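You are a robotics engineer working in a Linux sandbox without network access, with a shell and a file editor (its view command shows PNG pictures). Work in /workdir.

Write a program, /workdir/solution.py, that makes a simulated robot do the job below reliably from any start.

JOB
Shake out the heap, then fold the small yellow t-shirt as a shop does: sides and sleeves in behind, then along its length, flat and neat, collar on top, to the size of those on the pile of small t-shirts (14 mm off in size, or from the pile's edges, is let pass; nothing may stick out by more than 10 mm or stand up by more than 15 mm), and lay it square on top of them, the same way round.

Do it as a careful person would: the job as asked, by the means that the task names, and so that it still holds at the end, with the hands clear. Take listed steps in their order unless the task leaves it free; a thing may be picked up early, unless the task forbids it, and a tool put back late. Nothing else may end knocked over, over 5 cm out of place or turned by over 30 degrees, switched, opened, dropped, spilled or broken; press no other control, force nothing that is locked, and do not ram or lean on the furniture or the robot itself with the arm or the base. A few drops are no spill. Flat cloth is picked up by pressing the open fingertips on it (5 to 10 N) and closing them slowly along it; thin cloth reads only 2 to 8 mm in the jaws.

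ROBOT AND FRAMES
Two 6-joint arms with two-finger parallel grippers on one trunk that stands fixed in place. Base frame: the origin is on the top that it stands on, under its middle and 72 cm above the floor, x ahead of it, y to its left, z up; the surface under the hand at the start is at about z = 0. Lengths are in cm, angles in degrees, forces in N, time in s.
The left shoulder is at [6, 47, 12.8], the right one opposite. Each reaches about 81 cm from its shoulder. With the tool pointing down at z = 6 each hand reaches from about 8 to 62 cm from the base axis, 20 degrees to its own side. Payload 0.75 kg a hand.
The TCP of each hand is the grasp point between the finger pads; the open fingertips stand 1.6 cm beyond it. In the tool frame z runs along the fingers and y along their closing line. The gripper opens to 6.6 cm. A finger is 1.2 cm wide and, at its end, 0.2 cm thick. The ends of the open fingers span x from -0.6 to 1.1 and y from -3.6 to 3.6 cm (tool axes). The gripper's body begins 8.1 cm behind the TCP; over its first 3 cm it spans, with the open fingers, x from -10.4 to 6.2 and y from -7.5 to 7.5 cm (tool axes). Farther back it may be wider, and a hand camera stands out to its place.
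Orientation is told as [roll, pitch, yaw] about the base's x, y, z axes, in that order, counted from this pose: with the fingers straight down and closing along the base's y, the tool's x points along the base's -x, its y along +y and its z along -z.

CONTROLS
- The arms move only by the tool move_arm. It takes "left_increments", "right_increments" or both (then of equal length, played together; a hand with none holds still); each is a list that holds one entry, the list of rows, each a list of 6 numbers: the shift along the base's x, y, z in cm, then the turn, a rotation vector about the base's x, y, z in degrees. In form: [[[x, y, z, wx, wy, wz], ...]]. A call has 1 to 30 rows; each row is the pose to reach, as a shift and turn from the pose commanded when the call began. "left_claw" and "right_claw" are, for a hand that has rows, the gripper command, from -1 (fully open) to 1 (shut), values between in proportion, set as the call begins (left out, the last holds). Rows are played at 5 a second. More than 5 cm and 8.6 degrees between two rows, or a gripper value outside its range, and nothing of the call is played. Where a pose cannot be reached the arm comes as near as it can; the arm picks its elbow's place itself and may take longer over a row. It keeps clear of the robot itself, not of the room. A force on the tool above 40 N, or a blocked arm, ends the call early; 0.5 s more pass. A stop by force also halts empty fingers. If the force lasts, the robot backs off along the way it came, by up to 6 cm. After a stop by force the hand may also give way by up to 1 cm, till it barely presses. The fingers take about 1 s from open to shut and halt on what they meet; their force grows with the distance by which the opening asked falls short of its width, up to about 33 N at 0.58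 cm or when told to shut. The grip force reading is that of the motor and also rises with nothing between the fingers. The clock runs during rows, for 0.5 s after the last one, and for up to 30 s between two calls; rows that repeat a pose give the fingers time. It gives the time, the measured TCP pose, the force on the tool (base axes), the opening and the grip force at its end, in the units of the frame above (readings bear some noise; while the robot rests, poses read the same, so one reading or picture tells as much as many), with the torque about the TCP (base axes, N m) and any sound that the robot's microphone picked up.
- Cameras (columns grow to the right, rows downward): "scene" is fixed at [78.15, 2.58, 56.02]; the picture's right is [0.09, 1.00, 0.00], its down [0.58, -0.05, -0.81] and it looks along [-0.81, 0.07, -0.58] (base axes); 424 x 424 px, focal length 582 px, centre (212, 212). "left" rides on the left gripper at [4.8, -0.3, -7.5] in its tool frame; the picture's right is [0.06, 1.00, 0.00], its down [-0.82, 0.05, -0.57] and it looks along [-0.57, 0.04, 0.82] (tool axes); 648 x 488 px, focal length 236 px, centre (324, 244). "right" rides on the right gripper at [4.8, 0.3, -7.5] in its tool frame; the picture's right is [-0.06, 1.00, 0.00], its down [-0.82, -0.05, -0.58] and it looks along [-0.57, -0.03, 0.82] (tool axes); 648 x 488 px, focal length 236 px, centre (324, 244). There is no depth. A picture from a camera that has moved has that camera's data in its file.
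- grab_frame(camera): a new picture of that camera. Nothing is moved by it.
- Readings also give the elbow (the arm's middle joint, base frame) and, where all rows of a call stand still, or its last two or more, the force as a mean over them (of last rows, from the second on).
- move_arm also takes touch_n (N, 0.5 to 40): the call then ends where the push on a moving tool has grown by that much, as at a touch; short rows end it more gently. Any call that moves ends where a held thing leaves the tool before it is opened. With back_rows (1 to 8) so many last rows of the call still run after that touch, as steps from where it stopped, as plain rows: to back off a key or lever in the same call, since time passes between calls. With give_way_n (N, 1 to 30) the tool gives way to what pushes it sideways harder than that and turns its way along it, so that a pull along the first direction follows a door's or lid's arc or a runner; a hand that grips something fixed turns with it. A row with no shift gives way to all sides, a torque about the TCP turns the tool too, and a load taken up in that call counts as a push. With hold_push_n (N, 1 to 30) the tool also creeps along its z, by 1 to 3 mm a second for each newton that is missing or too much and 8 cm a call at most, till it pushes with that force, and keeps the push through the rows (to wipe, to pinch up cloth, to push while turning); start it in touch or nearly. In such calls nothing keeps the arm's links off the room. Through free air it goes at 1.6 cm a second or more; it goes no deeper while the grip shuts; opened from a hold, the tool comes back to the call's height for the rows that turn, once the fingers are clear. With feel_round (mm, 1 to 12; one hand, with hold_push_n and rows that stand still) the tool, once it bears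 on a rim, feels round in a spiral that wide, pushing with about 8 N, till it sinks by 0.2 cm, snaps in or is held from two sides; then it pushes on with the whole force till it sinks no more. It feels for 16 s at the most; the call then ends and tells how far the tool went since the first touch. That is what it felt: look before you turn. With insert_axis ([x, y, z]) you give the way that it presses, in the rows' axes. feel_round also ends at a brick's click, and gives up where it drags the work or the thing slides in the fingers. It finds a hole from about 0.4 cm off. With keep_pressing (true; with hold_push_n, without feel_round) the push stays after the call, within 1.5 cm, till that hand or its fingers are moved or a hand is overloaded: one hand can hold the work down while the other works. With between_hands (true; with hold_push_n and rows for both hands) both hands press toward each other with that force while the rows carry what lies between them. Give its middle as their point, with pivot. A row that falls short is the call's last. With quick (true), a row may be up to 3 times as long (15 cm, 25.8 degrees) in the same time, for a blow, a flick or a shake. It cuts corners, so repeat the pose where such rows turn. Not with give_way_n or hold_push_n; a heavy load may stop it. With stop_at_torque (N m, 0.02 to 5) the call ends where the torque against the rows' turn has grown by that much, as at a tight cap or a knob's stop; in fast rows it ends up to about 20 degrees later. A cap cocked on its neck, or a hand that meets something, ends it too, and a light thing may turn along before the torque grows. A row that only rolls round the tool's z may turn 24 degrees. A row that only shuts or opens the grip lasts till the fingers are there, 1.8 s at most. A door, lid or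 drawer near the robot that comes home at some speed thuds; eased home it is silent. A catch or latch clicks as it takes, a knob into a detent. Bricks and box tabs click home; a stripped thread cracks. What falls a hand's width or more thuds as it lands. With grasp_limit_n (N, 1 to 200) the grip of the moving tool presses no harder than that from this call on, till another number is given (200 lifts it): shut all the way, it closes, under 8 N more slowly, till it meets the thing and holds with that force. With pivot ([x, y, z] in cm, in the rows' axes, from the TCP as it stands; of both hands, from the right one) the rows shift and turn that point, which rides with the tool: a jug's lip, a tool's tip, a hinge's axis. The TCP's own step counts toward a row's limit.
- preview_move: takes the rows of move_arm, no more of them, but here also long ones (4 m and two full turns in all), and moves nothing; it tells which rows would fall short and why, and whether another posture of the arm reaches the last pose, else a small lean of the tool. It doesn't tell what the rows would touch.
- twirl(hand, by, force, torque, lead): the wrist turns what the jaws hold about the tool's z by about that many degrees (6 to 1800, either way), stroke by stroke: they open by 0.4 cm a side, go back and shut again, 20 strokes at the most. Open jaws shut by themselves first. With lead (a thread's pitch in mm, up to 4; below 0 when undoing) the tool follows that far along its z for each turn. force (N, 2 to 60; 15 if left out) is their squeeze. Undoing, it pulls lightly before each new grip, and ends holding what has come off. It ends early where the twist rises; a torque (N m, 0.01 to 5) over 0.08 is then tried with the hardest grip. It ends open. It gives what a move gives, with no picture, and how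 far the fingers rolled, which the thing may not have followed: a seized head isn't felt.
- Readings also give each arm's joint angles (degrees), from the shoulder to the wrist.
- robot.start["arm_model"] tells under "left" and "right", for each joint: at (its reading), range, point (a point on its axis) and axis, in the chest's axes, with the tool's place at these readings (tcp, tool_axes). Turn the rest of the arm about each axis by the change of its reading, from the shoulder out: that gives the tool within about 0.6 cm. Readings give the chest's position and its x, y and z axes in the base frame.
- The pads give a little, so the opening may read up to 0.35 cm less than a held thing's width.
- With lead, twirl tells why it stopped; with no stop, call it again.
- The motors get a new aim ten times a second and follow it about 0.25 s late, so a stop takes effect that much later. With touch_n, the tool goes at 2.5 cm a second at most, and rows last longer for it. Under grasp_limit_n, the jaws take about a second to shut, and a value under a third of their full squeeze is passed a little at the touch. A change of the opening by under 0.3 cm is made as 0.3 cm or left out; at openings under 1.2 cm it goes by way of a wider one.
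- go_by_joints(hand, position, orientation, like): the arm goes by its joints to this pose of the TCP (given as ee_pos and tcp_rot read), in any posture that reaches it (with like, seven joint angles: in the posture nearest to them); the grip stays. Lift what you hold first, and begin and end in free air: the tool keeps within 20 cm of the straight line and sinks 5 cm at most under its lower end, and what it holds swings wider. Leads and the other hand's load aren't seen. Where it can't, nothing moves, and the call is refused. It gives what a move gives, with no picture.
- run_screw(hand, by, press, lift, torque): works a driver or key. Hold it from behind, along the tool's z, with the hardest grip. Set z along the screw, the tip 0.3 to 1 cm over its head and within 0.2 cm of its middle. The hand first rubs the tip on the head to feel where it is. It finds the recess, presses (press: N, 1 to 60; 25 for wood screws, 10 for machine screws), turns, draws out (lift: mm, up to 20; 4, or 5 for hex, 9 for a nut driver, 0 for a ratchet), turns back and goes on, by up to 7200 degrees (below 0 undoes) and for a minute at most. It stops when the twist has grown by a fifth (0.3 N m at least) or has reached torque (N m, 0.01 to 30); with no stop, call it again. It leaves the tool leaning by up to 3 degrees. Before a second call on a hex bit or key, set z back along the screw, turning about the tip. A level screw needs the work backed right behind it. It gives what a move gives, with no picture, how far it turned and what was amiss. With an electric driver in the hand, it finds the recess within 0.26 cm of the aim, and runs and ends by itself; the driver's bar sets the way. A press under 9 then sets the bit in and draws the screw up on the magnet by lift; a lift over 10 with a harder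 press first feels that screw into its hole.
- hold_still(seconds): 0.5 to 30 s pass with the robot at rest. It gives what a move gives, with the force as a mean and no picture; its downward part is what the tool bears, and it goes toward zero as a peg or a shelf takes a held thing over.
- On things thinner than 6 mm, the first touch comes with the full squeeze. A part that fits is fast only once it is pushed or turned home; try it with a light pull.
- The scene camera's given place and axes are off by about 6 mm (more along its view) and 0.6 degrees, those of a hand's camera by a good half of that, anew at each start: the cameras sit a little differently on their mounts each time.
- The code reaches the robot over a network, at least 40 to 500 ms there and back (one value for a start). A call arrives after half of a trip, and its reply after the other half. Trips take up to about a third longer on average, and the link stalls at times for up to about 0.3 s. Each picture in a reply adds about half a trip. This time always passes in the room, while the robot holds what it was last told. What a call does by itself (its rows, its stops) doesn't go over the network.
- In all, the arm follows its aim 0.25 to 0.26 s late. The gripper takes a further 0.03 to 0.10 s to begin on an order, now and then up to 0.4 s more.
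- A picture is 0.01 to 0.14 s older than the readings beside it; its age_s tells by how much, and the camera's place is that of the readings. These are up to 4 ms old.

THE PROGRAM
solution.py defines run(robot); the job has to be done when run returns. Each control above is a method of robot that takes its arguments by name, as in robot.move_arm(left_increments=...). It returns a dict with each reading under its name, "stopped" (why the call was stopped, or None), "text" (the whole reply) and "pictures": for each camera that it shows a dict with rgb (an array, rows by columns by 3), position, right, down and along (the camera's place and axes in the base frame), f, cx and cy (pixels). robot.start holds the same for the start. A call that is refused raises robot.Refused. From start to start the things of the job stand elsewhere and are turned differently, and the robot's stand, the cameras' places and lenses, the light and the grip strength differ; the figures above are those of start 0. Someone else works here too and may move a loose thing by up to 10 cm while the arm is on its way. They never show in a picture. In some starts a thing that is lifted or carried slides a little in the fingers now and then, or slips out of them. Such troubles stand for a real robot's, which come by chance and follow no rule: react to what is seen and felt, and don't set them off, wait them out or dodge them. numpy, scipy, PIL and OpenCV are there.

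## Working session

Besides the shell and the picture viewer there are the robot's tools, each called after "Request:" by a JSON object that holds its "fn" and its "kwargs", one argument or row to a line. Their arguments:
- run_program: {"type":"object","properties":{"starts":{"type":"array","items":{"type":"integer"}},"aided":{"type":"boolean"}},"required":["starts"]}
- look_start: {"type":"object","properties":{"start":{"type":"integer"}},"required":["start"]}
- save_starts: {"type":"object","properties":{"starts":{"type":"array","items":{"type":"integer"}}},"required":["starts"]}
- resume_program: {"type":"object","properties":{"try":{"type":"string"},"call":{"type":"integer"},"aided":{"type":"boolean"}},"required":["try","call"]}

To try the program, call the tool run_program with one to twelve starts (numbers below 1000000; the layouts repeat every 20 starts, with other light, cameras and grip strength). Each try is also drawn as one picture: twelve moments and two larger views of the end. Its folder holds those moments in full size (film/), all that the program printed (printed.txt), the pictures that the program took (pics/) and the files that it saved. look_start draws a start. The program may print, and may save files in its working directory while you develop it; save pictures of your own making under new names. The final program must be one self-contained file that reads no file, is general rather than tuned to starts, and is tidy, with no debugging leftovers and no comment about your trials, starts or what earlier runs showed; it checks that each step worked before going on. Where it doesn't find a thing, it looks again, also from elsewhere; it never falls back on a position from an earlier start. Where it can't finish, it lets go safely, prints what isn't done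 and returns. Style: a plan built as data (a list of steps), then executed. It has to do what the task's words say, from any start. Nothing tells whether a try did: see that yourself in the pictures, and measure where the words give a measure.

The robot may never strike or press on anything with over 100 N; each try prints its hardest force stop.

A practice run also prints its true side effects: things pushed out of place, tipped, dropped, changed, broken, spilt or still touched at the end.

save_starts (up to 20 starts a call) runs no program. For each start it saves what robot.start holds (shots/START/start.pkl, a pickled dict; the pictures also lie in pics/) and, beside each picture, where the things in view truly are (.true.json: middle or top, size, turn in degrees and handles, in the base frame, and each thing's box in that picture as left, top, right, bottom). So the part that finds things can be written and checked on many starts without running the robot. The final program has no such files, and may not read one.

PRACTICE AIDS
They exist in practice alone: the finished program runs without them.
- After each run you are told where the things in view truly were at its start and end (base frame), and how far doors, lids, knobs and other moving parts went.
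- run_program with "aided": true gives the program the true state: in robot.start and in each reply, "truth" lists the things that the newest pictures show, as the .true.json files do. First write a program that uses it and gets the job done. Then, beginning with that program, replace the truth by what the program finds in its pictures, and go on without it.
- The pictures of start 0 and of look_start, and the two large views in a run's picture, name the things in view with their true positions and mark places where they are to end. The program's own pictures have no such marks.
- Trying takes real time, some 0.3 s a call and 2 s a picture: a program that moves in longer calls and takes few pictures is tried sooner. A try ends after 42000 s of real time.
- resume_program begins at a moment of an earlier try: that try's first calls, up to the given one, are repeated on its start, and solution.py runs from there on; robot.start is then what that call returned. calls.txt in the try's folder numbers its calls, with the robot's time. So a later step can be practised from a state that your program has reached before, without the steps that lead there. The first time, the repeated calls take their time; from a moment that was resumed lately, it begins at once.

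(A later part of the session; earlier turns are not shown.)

```bash
cd /workdir && sed -n 560,1010p solution.py
```

```text
class Cloth:
    """The yellow shirt on the table, from several views."""

    def __init__(self, views, z=0.3, region=True):
        self.views, self.z = views, z
        self.sights = [seen_from(view, view.yellow, z, region) for view in views]
        self.patch = common(self.sights)

    def loose_ends(self):
        """Corners to take hold of. Those that lie flat show at one spot from all sides, and are worth more."""
        found = [(view, corner) for view, sight in zip(self.views, self.sights) if sight.area > 4
                 for corner in sight.corners() if on_map(self.patch.depth, corner.point) > -0.8]
        ends = [corner._replace(worth=0.3 * corner.worth) for corner in self.patch.corners()]
        for view, corner in found:
            alike = [(v, c) for v, c in found if norm(c.point - corner.point) < 0.7 and c.inward @ corner.inward > 0.7]
            slants = [(v.place - corner.point) / v.place[2] for v, _ in alike]
            flat = min(max(norm(a - b) for a in slants for b in slants) / 0.6, 1)
            point, inward, worth = (np.mean(values, 0) for values in zip(*(c for _, c in alike)))
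            ends.append(Corner(point, unit(inward), worth * (0.5 + 0.5 * flat)))
        kept = []
        for end in sorted(ends, key=lambda end: -end.worth):
            if all(norm(end.point - other.point) > 2.5 for other in kept):
                kept.append(end)
        return kept

    def hem_likeness(self, a, b):
        """How much two corners look like the hem's: square, as far apart as it is long, and a straight edge between."""
        along, apart = unit(b.point - a.point), norm(b.point - a.point)
        crooked = abs(on_map(self.patch.depth, np.linspace(a.point, b.point, 16))).mean()
        askew = max(abs(a.inward @ along - 0.8), abs(b.inward @ along + 0.8))
        return np.exp(-((apart - 24.8) / 3.5) ** 2 - (crooked / 0.7) ** 2 - (askew / 0.4) ** 2) * min(a.worth, b.worth, 0.5) * 2


class Match:
    """A pattern laid over a patch so that as much of their outlines as can be runs together."""

    def __init__(self, patch, frame, pattern=PATTERN):
        self.patch, self.frame = patch, frame
        own_edge, own_normals = paced(LEVEL.point(pattern), 1.2)
        self.places = LEVEL.place(own_edge)
        outline, normals = patch.outline[patch.in_sight], patch.normals[patch.in_sight]
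        tree = cKDTree(np.c_[outline, 2 * normals])
        for reach in (2.5, 2.0, 1.5, 1.5, 1.0, 1.0, 1.0, 1.0):
            rot = turn(self.frame.up * UP)
            edge = self.frame.origin + own_edge @ rot.T
            apart, nearest = tree.query(np.c_[edge, 2 * own_normals @ rot.T])
            self.support = np.exp(-0.5 * (apart / reach) ** 2)
            normal = normals[nearest]
            slopes = np.c_[normal[:, :2], np.cross(edge - self.frame.origin, normal)[:, 2]] * self.support[:, None]
            off = ((outline[nearest] - edge) * normal).sum(1) * self.support
            change = np.linalg.solve(slopes.T @ slopes + 0.1 * np.eye(3), slopes.T @ off)
            self.frame = Frame(self.frame.origin + at(change), self.frame.up + np.degrees(change[2]))
        cells = (self.frame.point(pattern)[:, :2] - MAP_ORIGIN) / CELL
        inside = cv2.fillPoly(np.zeros(patch.mask.shape, np.uint8), [np.int32(cells[:, ::-1].round())], 1) > 0
        self.filled = (inside & patch.mask).sum() / max(inside.sum(), 1)
        self.spilt = (patch.mask & ~grown(inside, 4)).sum() / patch.mask.sum()
        self.score = self.support.mean() - 0.7 * self.spilt

    def near(self, place, side, radius):
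        """How well the outline bears out the pattern round one of its places, from 0 to 1."""
        return self.support[norm(self.places - np.multiply(place, [side, 1])) < radius].mean()


def best_match(patch):
    """Tries the pattern in every direction, at the shift that most pieces of the outline vote for."""
    outline, normals = patch.outline[patch.in_sight], patch.normals[patch.in_sight]
    own_edge, own_normals = paced(LEVEL.point(PATTERN), 1.2)
    guesses = []
    for up in range(0, 360, 6):
        rot = turn(up * UP)
        ours, theirs = np.nonzero(normals @ (own_normals @ rot.T).T > 0.96)
        shifts = outline[ours] - (own_edge @ rot.T)[theirs] - patch.centre
        votes = blur(np.histogram2d(shifts[:, 0], shifts[:, 1], 80, [[-40, 40]] * 2)[0], 1.2)
        middles = np.indices(votes.shape).transpose(1, 2, 0) - 39.5 - 17 * heading(up)[:2]
        votes *= norm(middles) < 11
        best = np.unravel_index(votes.argmax(), votes.shape)
        guesses.append((votes[best], Frame(patch.centre + at(np.subtract(best, 39.5)), up)))
    peaks = maximum_filter1d([votes for votes, _ in guesses], 3, mode="wrap")
    return max((Match(patch, frame) for (votes, frame), peak in zip(guesses, peaks) if votes == peak),
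               key=lambda match: match.score)


class Box(NamedTuple):
    """A folded shirt: its middle, the azimuth of its collar, its width and its length."""
    centre: np.ndarray
    up: float
    width: float
    length: float

    @property
    def frame(self):
        return Frame(self.centre, self.up)

    def beyond(self, points):
        """How far points lie outside the nearest edge."""
        return (abs(self.frame.place(points)) - [self.width / 2, self.length / 2]).max(-1)


def fit_box(patch, up):
    """The box, turned about so, that fits the outline best."""
    def box(values):
        return Box(at(values), *values[2:])

    outline = patch.outline[patch.in_sight]
    facing = np.exp(4j * np.radians(azimuth(patch.normals[patch.in_sight].T) - up)).sum()
    up += np.degrees(np.angle(facing)) / 4
    guess = np.r_[patch.centre[:2], up, np.ptp(Frame(patch.centre, up).place(outline), axis=0) - 1]
    return box(least_squares(lambda values: box(values).beyond(outline), guess, loss="cauchy", f_scale=0.5).x)


# ---------------------------------------------------------------- the flowers and the pile

FLOWERS_DOWN, FLOWERS_APART, FLOWERS_ON_PILE = 7.8, 4.35, 0.5
PILE_WIDTH, PILE_LENGTH, PILE_HEIGHT, STACK_HEIGHT = 16.3, 17.8, 4.0, 6.0
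MOST_OFF, MOST_OUT, MOST_UP = 1.4, 1.0, 1.5  # What the job lets pass.


def sheet(across, down, pace=CELL):
    """Evenly spaced places between these bounds."""
    return np.stack(np.meshgrid(np.arange(*across, pace), np.arange(*down, pace)), -1)


def flowers(view, ground, grid):
    """The middles of the flowers that a view shows on cloth of one colour, as points of a grid."""
    count, labels, stats, _ = cv2.connectedComponentsWithStats(np.uint8(view.sample(view.petal, grid) > 0.5))
    ground = view.sample(ground, grid)
    blobs = [labels == k for k in range(1, count) if 0.5 < stats[k, cv2.CC_STAT_AREA] * CELL ** 2 < 16]
    return [grid[blob].mean(0) for blob in blobs if ground[grown(blob, 7) & ~grown(blob, 3)].mean() > 0.6]


def flowers_face_up(cloth, frame):
    return any(sum(norm(frame.place(spot) - (0, FLOWERS_DOWN)) < 7
                   for spot in flowers(view, view.yellow, MAP + cloth.z * UP)) >= 2 for view in cloth.views)


def front_faces_away(view, left, right):
    """Whether a shirt that hangs by its hem from these points has its front away from the robot; None if hidden."""
    along, middle = unit(left - right), (left + right) / 2
    grid = middle + sheet((-12, 12), (14, 46)) @ [along, -UP]
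    facing = unit(at(view.place - middle)) @ cross(along, UP)
    found = len(flowers(view, view.yellow, grid))
    if abs(facing) < 0.3 or found == 1:
        return None
    if found:
        return bool(facing > 0)
    yellow, wood = (view.sample(colour, grid[:, 28:-28]).mean(1) for colour in (view.yellow, view.wood))
    collar = np.argmax(wood > 0.6)
    return bool(facing < 0) if collar > 50 and yellow[:collar - 20].min() > 0.8 else None


def pile_in(view):
    """The pile, known by the row of flowers on its white top shirt and by that shirt's collar."""
    def collar_likeness(frame):
        """The collar is a darker ring, and its tips stand out beyond the nape."""
        places = sheet((-6.5, 6.5), (-6.5, -1.5))
        light, ring = view.sample(view.light, frame.point(places)), norm((places - (0, -8)) / (5.2, 5.5))
        shade = np.median(light[ring > 1.05]) - np.median(light[(ring > 0.7) & (ring < 0.95)])
        left, nape, right = (5 * view.sample(view.white, frame.point(sheet(across, (-11, -6)))).mean()
                             for across in ((3.6, 4.5), (-2, 2), (-4.4, -3.5)))
        notch = min((left + right) / 2 - nape, 1)
        return shade + notch / 10 if view.sample(view.white, frame.point(places)).mean() > 0.9 else 0.02

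    spots = flowers(view, view.white, MAP + (PILE_HEIGHT - 0.25) * UP)
    for first, middle, last in itertools.permutations(spots, 3):
        if abs(norm(last - first) - 2 * FLOWERS_APART) < 1.3 and norm((first + last) / 2 - middle) < 0.8:
            row = max((Frame((first + middle + last) / 3, azimuth(last - first) + side) for side in (90, -90)),
                      key=collar_likeness)
            return Box(at(row.point((-FLOWERS_ON_PILE, 0))), wrap(row.up), PILE_WIDTH, PILE_LENGTH)
    return None


def stack_in(views, place):
    """The yellow shirt on a pile that stands near that place."""
    cloth = Cloth(views, STACK_HEIGHT, norm(MAP - place) < 21)
    return cloth if cloth.sights[0].area > 150 else None


def surface(views, frame):
    """The heights of the yellow cloth that the first view shows, from how its grain is shifted in the others."""
    places = sheet((-12, 12), (-12, 12), CELL / 2)
    grid = frame.point(places) + STACK_HEIGHT * UP
    lights = [view.sample(view.light, grid) for view in views]
    grains = [np.uint8(np.clip(128 + 1200 * (blur(light, 1) - blur(light, 6)), 0, 255)) for light in lights]
    slants = [(places - frame.place(view.place)) / (view.place[2] - STACK_HEIGHT) for view in views]
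    flow = cv2.DISOpticalFlow_create(cv2.DISOPTICAL_FLOW_PRESET_MEDIUM)
    rises = [CELL / 2 * dot(flow.calc(grains[0], grain, None), parallax) / dot(parallax, parallax)
             for grain, parallax in zip(grains, slants - slants[0]) if norm(parallax).min() > 0.15]
    inside = shrunk(views[0].sample(views[0].yellow, grid) > 0.5, 5)
    return STACK_HEIGHT + (np.median(rises, 0)[inside] if rises and inside.any() else np.zeros(1))


def from_above(cloth):
    """The cloth's patch, each part of it as seen by the camera that is most nearly over that part."""
    weights = [(shrunk(sight.seen, 2) + 1e-6) / (3 + norm(MAP - at(view.place))) ** 4
               for view, sight in zip(cloth.views, cloth.sights)]
    return Patch(np.average([sight.mask for sight in cloth.sights], 0, weights) > 0.5, cloth.patch.seen)


def faults(cloth, pile, spare):
    """What is amiss with the folded shirt on the pile, or has less than that to spare, in words."""
    patch, heights = from_above(cloth), surface(cloth.views, pile.frame)
    body = fit_box(patch, pile.up)
    mid_edges = body.frame.point(np.r_[np.eye(2), -np.eye(2)] * (body.width, body.length) / 2)
    mid_edges[-1] += NAPE[1] / 2 * heading(body.up)  # The nape dips, as it does on the pile's shirts.
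    offs = np.array([(places.max(0), -places.min(0)) for places in map(pile.frame.place, (patch.outline, mid_edges))])
    offs -= pile.width / 2, pile.length / 2
    below_collar = patch.outline[body.frame.place(patch.outline)[:, 1] > -body.length / 2]
    measures = [("is {:.0f} mm off in size", abs(offs.sum(1)).max(), MOST_OFF),
                ("is {:.0f} mm off the pile's edge", abs(offs).max(), MOST_OFF),
                ("sticks out by {:.0f} mm", body.beyond(below_collar).max(), MOST_OUT),
                ("stands up by {:.0f} mm", np.percentile(heights, 99.5) - min(np.median(heights), STACK_HEIGHT), MOST_UP)]
    found = [words.format(10 * value) for words, value, most in measures if round(value + spare, 1) > most]
    if not flowers_face_up(cloth, Frame(pile.frame.point((0, -pile.length / 2)), pile.up)):
        found.append("does not show its front")
    return found


# ---------------------------------------------------------------- taking hold of cloth

# From here the two hands' cameras see the whole work area, and each is out of the other's way.
PARK = {hand: Pose(np.array([27, 4 + 24.5 * SIDE[hand], 40]), attitude(-90 * SIDE[hand], 15)) for hand in HANDS}
MIDDLE = np.array([30.0, 6.0, 0.0])  # Of the part of the table that both hands reach.
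CAMERA_PLACE = np.array([-4.8, 0, 9.1])
LEANS = np.array(sorted(((a, b, 0) for a, b in itertools.product(range(-60, 61, 5), repeat=2) if np.hypot(a, b) < 63),
                        key=norm))
LEAN_TURNS = Rotation.from_rotvec(LEANS, degrees=True).as_matrix()
HOVER, PINCH_FORCE, EMPTY_GAP = 4.0, 8.0, 0.11


class Grip(NamedTuple):
    """Where to pinch, the azimuth of the closing line, by how much it may differ, and the opening."""
    point: np.ndarray
    line: float
    play: float = 30
    gap: float = 3.5
    keeps_lean: bool = False  # Pinched cloth turns with the fingers, so a hand that rights itself spreads it.


def corner_grip(corner):
    return Grip(corner.point + 1.3 * corner.inward, azimuth(corner.inward) + 90, 45)


def wish(tip, spin=0.0, lean=0.0, toward=0.0):
    """A place for the fingertips, with the hand's turn from its stance: the yaw and lean in which it carries."""
    return Pose(tip, attitude(spin, lean, toward))


def strain(hand, stance, wishes):
    """By how many degrees, on average, the hand has to lean away from the wishes to reach them."""
    fits = [in_reach(hand, Pose(tip, LEAN_TURNS @ rot @ attitude(*stance))) for tip, rot in wishes]
    return np.where(fits, norm(LEANS), 180).min(1).mean()


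def holds(hand, grip, wishes):
    """The ways in which a hand can make a grip and then follow the wishes, as (cost, stance, pose)."""
    spins = np.array([0] + [azimuth(rot[:, 0]) + outward(hand, grip.point) - outward(hand, tip) for tip, rot in wishes])
    for off, flip in itertools.product(np.arange(-grip.play, grip.play + 1, 15), (-90, 90)):
        yaw = grip.line + off + flip
        roll = abs(wrap(yaw - outward(hand, grip.point)) + spins).max()
        for lean in (0, 10, -10, 20, -20, 30, -28, 40):
            lowest_corner = attitude(yaw, lean) @ [np.interp(lean, [-10, 0, 10, 40], [0.6, 0, -0.6, -1.0]), 0, 0]
            pose, stance = Pose(at(grip.point) - lowest_corner, attitude(yaw, lean)), (yaw, lean * grip.keeps_lean)
            if roll < 160 and in_reach(hand, pose) and in_reach(hand, pose.shifted(HOVER * UP), 0.5):
                cost = abs(off) / 30 + abs(lean) / 40 + (lean / 30) ** 2 + (roll / 125) ** 4
                yield cost + (strain(hand, stance, wishes) if grip.keeps_lean else 0), stance, pose


def above(pose):
    return pose.shifted(HOVER * UP + 5 * pose.rot[:, 2])


def eased(station, before=None):
    """The same places with the hands leaning just enough for reach and room, and no wrist unwound since before."""
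    poses, fits = {**PARK, **station}, dict.fromkeys(HANDS, np.array([0]))
    for hand, (tip, rot) in station.items():
        leaning = Pose(tip, LEAN_TURNS @ rot)
        rolled = wrist_roll(hand, leaning) - wrist_roll(hand, (before or station)[hand])
        fits[hand] = np.flatnonzero(in_reach(hand, leaning) & (abs(rolled) < 170))
    for some in (slice(1), slice(30), slice(0, 150, 3), slice(0, None, 7)):
        pairs = dict(zip(HANDS, np.ix_(*(fits[hand][some] for hand in HANDS))))
        room = room_between({hand: Pose(tip, LEAN_TURNS[pairs[hand]] @ rot) for hand, (tip, rot) in poses.items()})
        if (room > 1).any():
            cost = np.where(room > 1, sum(norm(LEANS[pairs[hand]]) ** 2 for hand in HANDS), np.inf)
            best = dict(zip(HANDS, np.unravel_index(cost.argmin(), cost.shape)))
            return {hand: Pose(tip, LEAN_TURNS[fits[hand][some][best[hand]]] @ rot) for hand, (tip, rot) in station.items()}
    raise Setback("a place is out of reach")


def passable(start, end):
    longest = max(norm(pose.tip - start[hand].tip) for hand, pose in end.items())
    steps = [{hand: start[hand].toward(pose, part) for hand, pose in end.items()}
             for part in np.linspace(0, 1, 4 + int(longest / 8))]
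    return (all(room_between({**PARK, **step}) > 0 and all(in_reach(*item, 0) for item in step.items())
                for step in steps[1:-1])
            and all(abs(np.diff([wrist_roll(hand, step[hand]) for step in steps])).max() < 180 for hand in end))


def midway(hand, start, end):
    """The pose half way, with the wrist rolled the way round that its joint allows."""
    pose = start.toward(end, 0.5)
    roll = (wrist_roll(hand, start) + wrist_roll(hand, end)) / 2
    return Pose(pose.tip, pose.rot @ attitude(roll - wrist_roll(hand, pose)))


def way(start, end, halvings=3):
    """Stations that lead from start to end."""
    if passable(start, end):
        return [end]
    if not halvings:
        raise Setback("the way is blocked")
    middle = eased({hand: midway(hand, start[hand], pose) for hand, pose in end.items()})
    return way(start, middle, halvings - 1) + way(middle, end, halvings - 1)


def route_poses(start, stances, wishes):
    stations = [start]
    for wished in wishes:
        end = eased({hand: Pose(tip, rot @ attitude(*stances[hand])) for hand, (tip, rot) in wished.items()}, stations[-1])
        stations += way(stations[-1], end)
    return stations[1:]


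class Hold(NamedTuple):
    """For each hand its grip, its stance, and the pose in which it pinches."""
    grips: dict
    stances: dict
    poses: dict


def choose_hold(grips, route):
    """Which hand makes which grip, and how, so that the route (a function of {hand: grip}) can be gone after it."""
    options = []
    for order in itertools.permutations(HANDS, len(grips)):
        shares = dict(zip(order, grips))
        if wishes := route(shares):
            for choice in itertools.product(*(holds(hand, grip, [wished[hand] for wished in wishes])
                                              for hand, grip in shares.items())):
                cost = sum(cost - SIDE[hand] * pose.tip[1] / 20 for hand, (cost, _, pose) in zip(order, choice))
                options.append((cost, shares, choice))
    tried = set()
    for _, shares, choice in sorted(options, key=lambda option: option[0]):
        stances, poses = ({hand: hold[k] for hand, hold in zip(shares, choice)} for k in (1, 2))
        if len(tried) < 40 and tuple(stances.items()) not in tried and room_between({**PARK, **poses}) > 1:
            tried.add(tuple(stances.items()))
            with contextlib.suppress(Setback):
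                way(PARK, eased({hand: above(pose) for hand, pose in poses.items()}))
                last = route_poses(poses, stances, route(shares))[-1]
                way(PARK, eased({hand: above(pose) for hand, pose in last.items()}))
                return Hold(shares, stances, poses)
    raise Setback("the hands cannot get at the cloth there")


def viewpoints(target, slant, bearing, distance=30):
    """Poses of the right hand whose camera sees the target past the fingers, from that side; the easiest first."""
    sight = -np.cos(np.radians(slant)) * UP - np.sin(np.radians(slant)) * heading(bearing)
    poses = []
    for yaw in range(0, 360, 15):
        rot = attitude(yaw, slant, bearing + 180) @ attitude(0, -50)
        poses.append(Pose(target - distance * sight - rot @ CAMERA_PLACE, rot))
    return sorted((pose for pose in poses if in_reach("right", pose, 2)),
                  key=lambda pose: -pose.rot[2, 2] - 0.2 * pose.rot[:, 0] @ heading(outward("right", pose.tip)))


def outline_shift(patch, closer, point):
    """By how much a closer look shows the outline round a point shifted, and how ill it fits even so."""
    apart = norm(patch.outline - at(point))
    near = (apart < apart.min() + 4) & (on_map(shrunk(closer.seen, 3), patch.outline) > 0.5)
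    if near.sum() < 6:
        return np.zeros(3), 0.0
    shifts = np.array([(x, y, 0) for x, y in itertools.product(np.arange(-1.5, 1.51, 0.1), repeat=2)])
    misfits = np.minimum(abs(on_map(closer.depth, patch.outline[near] + shifts[:, None])), 1.5).mean(1)
    best = np.argmin(misfits + 0.08 * norm(shifts))
    # A straight piece of outline tells nothing about a shift along it.
    telling, axes = np.linalg.eigh(patch.normals[near].T @ patch.normals[near] / near.sum())
    return axes @ ((telling > 0.12) * (shifts[best] @ axes)), misfits[best]


class Hands(Arms):
    """Pinches cloth, carries it along a route and lets go."""

    def __init__(self, robot):
        super().__init__(robot)
        self.stances, self.taken_at, self.station = {}, {}, {}

    def park(self):
        stations = [PARK]
        with contextlib.suppress(Setback):
            stations = way(self.aim, PARK)
        if any(norm(self.aim[hand].tip - PARK[hand].tip) > 2 for hand in HANDS):
            self.move(*stations, step=10, rest=1, gaps=dict.fromkeys(HANDS, FULL_GAP))

    def survey(self, z=0.3):
        self.park()
        return Cloth([self.look(hand) for hand in HANDS], z)

    def look_from(self, target, slant, bearing):
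        for pose in viewpoints(target, slant, bearing)[:8]:
            with contextlib.suppress(Setback):
                way(PARK, {"right": pose})
                self.go(*way(self.aim, {"right": pose}), step=10, rest=1, gaps={"right": FULL_GAP})
                break
        return self.look("right")

    def take(self, cloth, hold, floor=0.0, flat=True):
        """Makes the grips of a hold after a close look at each, and tries them with a short lift."""
        poses = {hand: pose.shifted(floor * UP) for hand, pose in hold.poses.items()}
        self.go(*way(self.aim, {**PARK, **eased({hand: above(pose) for hand, pose in poses.items()})}),
                {hand: pose.shifted((HOVER + cloth.z - floor) * UP) for hand, pose in poses.items()},
                step=10, rest=1, gaps={hand: grip.gap for hand, grip in hold.grips.items()})
        self.stances, self.taken_at, self.station = hold.stances, {}, hold.poses
        for hand, grip in hold.grips.items():
            self.take_stock(hand)
            shift, misfit = outline_shift(cloth.patch, Cloth([self.look(hand)], cloth.z).patch, grip.point)
            if misfit > (0.8 if flat else 1.4):
                raise Setback("the shirt is no longer where it was seen")
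            if flat and misfit < 0.3:
                poses[hand] = poses[hand].shifted(shift)
        self.go(*({hand: pose.shifted(z * UP) for hand, pose in poses.items()} for z in (0.9, 0.1)), step=3)
        for gaps in None, dict.fromkeys(poses, 0):  # The fingers have to bear on the cloth before they begin to shut.
            self.play({hand: [self.aim[hand]] * 3 for hand in poses}, gaps, hold_push_n=PINCH_FORCE)
        self.check_hold()
        self.taken_at = {hand: self.pose(hand) for hand in poses}
        self.go({hand: self.aim[hand].shifted((SAG + 2.5) * UP) for hand in poses}, step=1.9, rest=1)
        self.check_hold()

    def go(self, *stations, **options):
        if not self.move(*stations, **options):
            raise Setback(self.state["stopped"] or "a hand did not get to its place")

    def check_hold(self):
        if any(self.gap(hand) < EMPTY_GAP for hand in self.stances):
            raise Setback("the cloth is not in the fingers")

    def carry(self, wishes, **options):
        stations = route_poses(self.station, self.stances, wishes)
        self.station = stations[-1]
        self.go(*stations, **options)
        self.check_hold()

    def let_go(self, brush=None, gap=3.0):
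        """Opens the fingers, brushes them along to the wished places to lay the pinched ends down, and draws back."""
        ends = {hand: self.aim[hand] for hand in self.stances}
        clear = {hand: pose.shifted(HOVER * UP) for hand, pose in ends.items()}
        with contextlib.suppress(Setback):
            ends = route_poses(self.station, self.stances, [brush])[-1] if brush else ends
            clear = eased({hand: above(pose) for hand, pose in ends.items()})
        paths = {hand: [self.aim[hand].toward(end, part) for part in (0.1, 0.4, 1)]
                 + [end.toward(clear[hand], part) for part in (0.25, 0.6, 1)] for hand, end in ends.items()}
        if paths:
            self.play(paths, dict.fromkeys(paths, gap), quick=True)
        self.stances = {}
```

```bash
cd /workdir && sed -n 1010,1360p solution.py
```

```text
        self.stances = {}

    def put_down(self):
        """Brings what is still held down: where it was taken if that is near, else drawn out over the free table."""
        holding = [hand for hand in self.stances if hand in self.taken_at and self.gap(hand) > EMPTY_GAP]
        carried = [self.aim[hand].tip - self.taken_at[hand].tip for hand in holding]
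        if any(shift[2] > 26 or norm(at(shift)) > 15 for shift in carried):
            drawn = np.mean([SIDE[hand] for hand in holding]) * np.array([0, 9, 0])
            wishes = [{hand: wish(at(self.aim[hand].tip, max(self.aim[hand].tip[2], 24))) for hand in self.stances}]
            wishes += [{hand: wish(MIDDLE + shift + (0, 9 * SIDE[hand], 0)) for hand in self.stances}
                       for shift in ((-6, 0, 38) - drawn, (12, 0, 2) + drawn)]
            with contextlib.suppress(Setback):
                self.move(*route_poses(self.aim, self.stances, wishes))
        elif holding:
            self.move({hand: pose.shifted(UP) for hand, pose in self.taken_at.items()})
        self.let_go()
        if low := {hand: pose.shifted(9 * UP) for hand, pose in self.aim.items() if pose.tip[2] < 5}:
            self.move(low)


# ---------------------------------------------------------------- sliding the pile

TURN_DRAG = 27.0
PUSH_HEIGHT, PUSH_RIDE = 1.05, 0.35  # A hand that pushes toward its own shoulder rides higher by PUSH_RIDE.
PUSH_TWIST = 4.5  # Degrees by which the wrist yields to a push across the arm.
FOOT_ROOM, SHOULDER_ROOM = 14.3, 10.5  # How far the pile and a pushing hand stay from the axis of the arm's stand.
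# The arcs to choose from: quarter turns from the collar's direction to the hand's, length, turn, and slant to the hand.
ARCS = np.array([arc for arc in itertools.product(range(4), np.arange(1.25, 32, 1.25), range(-50, 51, 5), (-8, 0, 8))
                 if abs(arc[2]) < 4.5 * arc[1]])
EFFORTS = 1.5 + ARCS[:, 1] / np.where(ARCS[:, 0] == 2, 7, 40) + (ARCS[:, 2] / ARCS[:, 1] / 6) ** 2 + abs(ARCS[:, 3]) / 25
RIM = np.array(list(itertools.product((-1, 0, 1), repeat=2))) * (PILE_WIDTH, PILE_LENGTH) / 2


class Push(NamedTuple):
    """Two fingertips, held square to one side of the pile, slide it along an arc."""
    pile: Box
    quarter: int
    length: float
    spin: float
    slant: float

    def after(self, part=1.0):
        """The pile after so much of the way. Takes many arcs at once."""
        chord = part * self.length * np.sinc(part * self.spin / 360)
        course = heading(self.pile.up + 90 * self.quarter + self.slant + part * self.spin / 2)
        return self.pile._replace(centre=self.pile.centre + (chord * course.T).T, up=self.pile.up + part * self.spin)

    def touch(self, part, back):
        """Where the fingertips stand when they are so far back from the pile, and the azimuth in which they face it."""
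        pile = self.after(part)
        facing, depth = pile.up + 90 * self.quarter, pile.width if self.quarter % 2 else pile.length
        lever = TURN_DRAG * np.radians(self.spin) / self.length + depth / 2 * np.radians(self.slant)
        return pile.centre - (depth / 2 + back) * heading(facing) + lever * heading(facing - 90), facing


def push_poses(push):
    """A hand, its way to the pile, and its stations: low before the pile, along the arc, back from it and up."""
    for lean, hand, flip in itertools.product((22, 15), HANDS[::-1], (0, 180)):
        def pose(part, back, z):
            tip, facing = push.touch(part, back)
            ahead, across, _ = heading(facing - outward(hand, tip))
            return Pose(at(tip, z + PUSH_RIDE * ahead), attitude(facing + flip - PUSH_TWIST * across, lean, facing))

        def fits(pose):
            room = norm((arm_balls(hand, pose) - SHOULDER[hand])[:, :2]) - RADII
            return room[:len(HAND_BALLS)].min() > SHOULDER_ROOM and in_reach(hand, pose)

        poses = [pose(0, 3.5, 13), pose(0, 3, 4), pose(0, 2.5, PUSH_HEIGHT),
                 *(pose(part, 0, PUSH_HEIGHT) for part in np.linspace(0, 1, 7)), pose(1, 2.5, 1.5), pose(1, 5, 13)]
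        if all(map(fits, poses)) and all(passable({hand: a}, {hand: b}) for a, b in zip(poses, poses[1:])):
            with contextlib.suppress(Setback):
                way(PARK, {hand: poses[-1]})
                return hand, way(PARK, {hand: poses[0]}), [{hand: p} for p in poses[1:]]
    return None


def room_for(pile, shirt):
    """How far the pile stays from the patch of the shirt on the table, if there is one."""
    return -np.max([on_map(shirt.depth, pile.frame.point(place)) for place in RIM], 0) if shirt else np.inf


def crowding(pile):
    """By how much the pile is too near to the right arm's stand."""
    return np.maximum(FOOT_ROOM - pile.beyond(SHOULDER["right"]), 0)


def next_push(pile, misfit, shirt, barred):
    """The first of the one or two pushes that do most against the misfit (a function of piles) with the least effort."""
    def costs(pile):
        ends = Push(pile, *ARCS.T).after()
        free = (abs(ends.centre[:, :2] - (35, -29)) < (13, 19)).all(1) & (room_for(ends, shirt) > 3) & (crowding(ends) < 0.3)
        return np.where(free, EFFORTS + misfit(ends), np.inf)

    def possible(push):
        return (not shirt or on_map(shirt.depth, push.touch(0, 3)[0]) < -1) and push_poses(push)

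    plans, direct = [], costs(pile)
    for k in np.flatnonzero(np.isfinite(direct) & ~np.isin(ARCS[:, 0], barred)):
        first = Push(pile, *ARCS[k])
        plans.append((direct[k], first))
        if first.slant == 0:
            for then, arcs in zip(np.split(costs(first.after()), 4), np.split(ARCS, 4)):
                plans.append((EFFORTS[k] + then.min(), first, Push(first.after(), *arcs[then.argmin()])))
    for _, *pushes in sorted(plans, key=lambda plan: plan[0])[:3000]:
        if all(map(possible, pushes)):
            return pushes[0]
    raise Setback("no hand can slide the pile")


def out_of_hand(pile):
    """By how much the pile stands too far for the left hand, or too near to the trunk for the right one."""
    stretch = np.maximum(*(norm(pile.frame.point((4.5, down)) - at(SHOULDER["left"])) for down in (-9, 9.5)))
    return np.maximum(stretch - 68.3, 2 * (21 - pile.frame.point((-5.8, 9.5))[..., 0]))


def unhandiness(pile):
    """How ill the pile stands for laying the shirt on it."""
    beyond = out_of_hand(pile)
    return (np.maximum(beyond, -2.5) / 2 + 3 * (beyond > 0) + np.interp(pile.centre[..., 0], (31, 36, 48), (0, 0.3, 12))
            + (wrap(pile.up - 18) / 22) ** 4)


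def hindrance(pile):
    """How far the pile stands from a place beside the work area."""
    return norm((pile.centre - (33, -32, 0)) / (9, 6, 1))


def displacement(pile, home):
    """How far the pile is out of its place; under 1 it is back."""
    return norm(np.stack([norm(pile.centre - home.centre) / 3.6, wrap(pile.up - home.up) / 21, crowding(pile) / 2.1], -1))


# ---------------------------------------------------------------- the routes of the hands

class Lay(NamedTuple):
    """How a hanging shirt is drawn out on the table."""
    end: np.ndarray  # Where the hands let go.
    course: float
    run: float
    lean: float = 0.0
    brush: tuple = (0.0, 1.4)  # How much farther the opened fingers go, and at which height.

    @property
    def line(self):
        """The azimuth from the right hand to the left one."""
        return (self.course + 120) % 180 - 30


AWAY = Lay(at((46.5, 4.5), 1.3), 0, 30)
SIDEWAYS = Lay(at((27, -5.5), 1.0), -90, 21.5, 20, (4.5, 0.4))
INWARD = Lay(at((14, 3), 1.2), 192, 35, 20, (1.5, 1.3))
END_DROP, HEM_DROP, HEM_SPAN, WIDEST_SPAN = 28, 33, 23.5, 36
FOLDING_PLACE = Frame(at((47.05, 6.4)), 12.0)
# How far from the middle line the right (-1) and the left (1) side are creased, at the collar and at the hem.
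# The creases run together, so that the lower half stays hidden behind the upper one.
CREASES = {-1: (6.85, 6.3), 1: (6.95, 6.05)}
SIDE_LIFTS = {-1: (13.0, 9.3), 1: (12.0, 8.3)}
LIFT_INSET, LIFT_GAP, LIFT_STRETCH, UPPER_HALF = 1.4, 6.5, 1.4, 17.4
BULGE = 0.15  # The side that is folded last bulges, which shifts the middle of the shirt to the left.
TUCK, LAYING_LEAN = 22, 25  # The fingertips turn toward each other by TUCK, which keeps the hanging halves narrow.


class Hang:
    """A shirt that hangs from both hands by its drop."""

    def __init__(self, grips, drop, span=None):
        self.points, self.drop = {hand: grip.point for hand, grip in grips.items()}, drop
        apart = self.points["left"] - self.points["right"]
        self.line, self.span = 90 + wrap(azimuth(apart) - 90), span or min(norm(apart) - 2, WIDEST_SPAN)

    def held(self, middle, z, line, slack=0.0, lean=0.0, toward=0.0):
        return {hand: wish(at(middle + SIDE[hand] * (self.span - slack) / 2 * heading(line), z),
                           line - self.line, lean, toward) for hand in HANDS}

    def lift(self, middle=MIDDLE, line=90):
        start, spin = np.mean(list(self.points.values()), 0), line - self.line
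        return [{hand: wish(at(point + 0.2 * (middle - start), 7)) for hand, point in self.points.items()},
                self.held((start + middle) / 2, self.drop / 2 + 7, self.line + 0.3 * spin, 1),
                self.held(middle, self.drop + 3, self.line + 0.7 * spin), self.held(middle, self.drop + 5, line)]

    def lay(self, lay):
        """The last station is where the opened fingers brush to."""
        stations = ((lay.run, self.drop + 2.5, 0, 0), (lay.run - 0.5, min(self.drop, lay.run), 0, 0),
                    (6, lay.end[2] + 2.7, 0.5, 0.7), (0, lay.end[2], 1, 1), (-lay.brush[0], lay.brush[1], 1, 1))
        return [self.held(lay.end - back * heading(lay.course), z, lay.line, slack, part * lay.lean, lay.course + 180)
                for back, z, slack, part in stations]


def showing_places(hang, stances, scene):
    """Where to hang the shirt so that the scene camera sees its lower end past the arms; the best first."""
    found = []
    for x, y, line in itertools.product((24, 30, 36, 42), (0, 6, 12), (70, 90, 110)):
        with contextlib.suppress(Setback):
            poses = eased({hand: Pose(tip, rot @ attitude(*stances[hand]))
                           for hand, (tip, rot) in hang.held(at((x, y)), hang.drop + 5, line).items()})
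            targets = np.array([(x, y, z) + side * heading(line) for z in (2, 22) for side in (-5, 5)])
            sight = np.linspace(targets, scene.place, 25).reshape(-1, 1, 3)
            clear = min((norm(sight - arm_balls(*item)) - RADII).min() for item in poses.items())
            inside = (scene.centre - abs(scene.pixels(targets) - scene.centre)).min()
            square = abs(unit(at(scene.place - (x, y, 0))) @ heading(line + 90))
            detour = norm(at((x, y)) - MIDDLE) / 40 + abs(line - 90) / 150
            found.append((min(clear, 4) / 4 + min(inside, 20) / 30 + 2 * min(square, 0.8) - detour, at((x, y)), line))
    return [place[1:] for place in sorted(found, key=lambda place: -place[0])]


def extent(patch, frame, axis, where, band=1.0):
    """The outline's least and greatest place across (axis 0) or down (axis 1), within a band of the other axis."""
    places = frame.place(patch.outline)
    within = places[abs(places[:, 1 - axis] - where) < band, axis]
    if not len(within):
        raise Spoilt("the shirt is out of shape")
    return within.min(), within.max()


def hem_rolled(patch, frame):
    return np.mean([np.ptp(extent(patch, frame, 1, across, 0.6)) for across in (-6, 0, 6)]) < HEM_MIDDLE[1] - 2


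def crease(side, down):
    return np.interp(down, [0, HEM_MIDDLE[1]], CREASES[side])


def side_grips(patch, frame, side):
    """At both ends of the crease: on the shoulder and on the hem."""
    shoulder, hem = CREASES[side]
    top, bottom = extent(patch, frame, 1, side * shoulder, 0.6)[0], extent(patch, frame, 1, side * hem, 0.6)[1]
    return [Grip(frame.point((shoulder, top + 2.6), side), frame.up + 90, 15, 3.0),
            Grip(frame.point((hem, bottom - 1.0), side), frame.up + 45 * side, 15, 3.4)]


def side_route(grips, frame, goal, side):
    """Lifts the crease till side and sleeve hang from it, then carries it out over them to its place in the goal."""
    def wishes(grip):
        across, down = frame.place(grip.point)
        height = np.interp(down, [0, HEM_MIDDLE[1]], SIDE_LIFTS[side])
        for out, z, leaning, stretch, part in ((-2, 3, 0, 0.5, 0), *[(-height, height, 0.4, 0.9, 0)] * 2,
                                               (-6.8, 6.3, 0.8, 0.9, 0), (-4.5, 3.4, 1, 0.9, 0.15),
                                               (-1, 1.3, 1, 0.5, 1), (0, 1.4, 1, 0.5, 1)):
            place = across + side * out, down + stretch * np.sign(down - HEM_MIDDLE[1] / 2)
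            yield wish(at((1 - part) * frame.point(place) + part * goal.point(place), z),
                       part * wrap(goal.up - frame.up), 30 * leaning, frame.up - 90 * side)

    return [dict(zip(grips, station)) for station in zip(*map(wishes, grips.values()))]


def length_route(span, fold, pile):
    """Lifts the strip by its fold, sets both hanging ends on the pile's collar edge and draws the fold to the other."""
    def station(frame, down, z, lean=0.0, tuck=TUCK):
        return {hand: Pose(at(frame.point((span / 2, down), SIDE[hand]), z),
                           attitude(frame.up - fold.up, lean, frame.up) @ attitude(0, tuck, fold.up - 90 * SIDE[hand]))
                for hand in HANDS}

    ridge, goal = LIFT_GAP / 2 - 0.7, Frame(pile.frame.point((-BULGE, 0)), pile.up)
    drop, end = UPPER_HALF - ridge, PILE_LENGTH / 2 - ridge - 0.5
    return [station(fold, 0, 6, tuck=0), station(fold, 0, PILE_HEIGHT + drop + 1.5)] + [
        station(goal, down, PILE_HEIGHT + z, part * LAYING_LEAN)
        for down, z, part in ((-8.4, drop + 1.5, 0), (-8.0, drop - 1.9, 0), (-3.1, drop - 5.5, 0.2), (end - 4.4, 4.6, 0.7),
                              (end, 2.0, 1), (end + ridge + 1.5, 3.0, 1))]


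def pat_route(pile, height):
    """Presses on the folded shirt, spot by spot from the sleeves down to the fold, aiming at that height over the pile."""
    spots = [pile.frame.point((3.7 + down / 6, down), side * (-1) ** row)
             for row, down in enumerate((-3, -1, 1.2, 3.5, 6)) for side in (-1, 0, 1)]
    tips = [at(spot, PILE_HEIGHT + z) for spot in spots for z in (4.5, height, 4.5)]
    return [eased({"right": Pose(tip, attitude(pile.up))}) for tip in [tips[0] + 5 * UP, *tips, tips[-1] + 8 * UP]]


def square_route(pile, depth):
    """Nudges both sides of the folded shirt in, to that depth within the pile's edges, from the fold up."""
    def station(out, down, z):
        return eased({hand: Pose(at(pile.frame.point((PILE_WIDTH / 2 + 0.6 + out, down), SIDE[hand]), PILE_HEIGHT + z),
                                 attitude(pile.up - 90 * SIDE[hand], 20)) for hand in HANDS})

    return [station(3.5, 2.5, 9), station(3.5, 2.5, 2.5),
            *(station(out, down, 0.25 + depth / 2) for down in (2.5, -2, -6) for out in (3, -depth, 3)), station(4, -6, 9)]


# ---------------------------------------------------------------- the job

# Places (x, y, z, yaw, lean) of the left and the right hand from which the cameras' errors are found.
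LOOKOUTS = [((22, 14, 21, 0, 0), (30, -35, 21, 0, 0)), ((38, 14, 16, -90, 0), (34, -30, 28, 90, 0)),
            ((36, 14, 26, -50, 28), (32, -16, 18, 60, 0))]
# Slants and bearings for close looks at the pile: from over its middle, and from over each of its corners.
SIGHTS = ((8, 90), (25, 45), (25, 135), (25, 225), (25, 315))
# How low the folded shirt is patted and how deep its sides are nudged in, and once more if that is not enough.
TOUCH_UPS = ((0.15, 0.4), (0.0, 0.8))
# How far within what the job lets pass the shirt has to lie, from one folding to the next, or else it is folded anew.
SPARES = (0.2, 0.2, 0.1, 0.1, 0.1, 0.0, 0.0)
MOST_SHAKES, MOST_PUSHES, MOST_SETBACKS = 50, 5, 22


class Job(Hands):
    """The steps of the job. Each one ends by looking whether it has worked."""

    def __init__(self, robot):
        super().__init__(robot)
        self.scene = self.cloth = self.frame = self.pile = self.home = self.hem = self.stacked = None
        self.folded, self.spent, self.barred = [], [], []
        self.shakes = self.hem_shakes = self.layings = 0

    def take(self, *arguments, **options):
        self.cloth = None
        super().take(*arguments, **options)

    def look_over(self):
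        views = [self.look(camera, picture) for camera, picture in self.robot.start["pictures"].items()
                 if self.state is self.robot.start or camera == "scene"]
        self.scene = next(view for view in views if view.camera == "scene")
        stations = [{hand: Pose(np.array(tip, float), attitude(yaw, lean, outward(hand, tip)))
                     for hand, (*tip, yaw, lean) in zip(HANDS, places)} for places in LOOKOUTS]
        for station in stations + [PARK]:
            self.move(station, step=10, rest=1)
            views += [self.look(hand) for hand in HANDS]
        self.errors, support = fit_camera_errors(views)
        self.take_stock(*HANDS)
        if min(support.values()) < 100:
            raise Setback("the cameras do not agree")
        self.cloth = Cloth([view for view in views if view.camera in HANDS])
        self.pile = next(filter(None, map(pile_in, views)), None)
        self.find_pile()

    # ------------------------------------------------------------ shaking out

    def shake_out(self):
        """Hangs the shirt by two ends, then by its hem, until it lies flat and face up with its collar away."""
        self.folded, self.hem_shakes = [], 0
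        while True:
            cloth = self.cloth = self.cloth or self.survey()
            if cloth.patch.area < 60:
                self.look_over()
                raise Setback("the shirt is not in sight")
            match = best_match(cloth.patch)
            flat = match.filled > 0.8 and all(match.near(place, side, 4.5) > 0.25
                                              for place in (NECK, HEM_CORNER) for side in (1, -1))
            face_up = flowers_face_up(cloth, match.frame) if flat else None
            placed = abs(wrap(match.frame.up - FOLDING_PLACE.up)) < 15 and norm(match.frame.origin - FOLDING_PLACE.origin) < 8
            if face_up and placed and not hem_rolled(cloth.patch, match.frame):
                self.frame, self.hem = match.frame, None
                return
            self.shakes += 1
            if self.shakes > MOST_SHAKES:
                raise Setback("the shirt will not lie flat")
            ends = [end for end in cloth.loose_ends() if self.pile.beyond(end.point) > 3.5]
            hems = self.likely_hems(cloth, ends, match, face_up) if len(ends) > 1 and self.hem_shakes < 3 else []
            if not any(self.hang_by_hem(cloth, *hem) for hem in hems):
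                self.hem, self.hem_shakes = None, 0
                if not self.shake_by_ends(cloth, ends):
                    self.draw_in(cloth)

    def likely_hems(self, cloth, ends, match, face_up):
```

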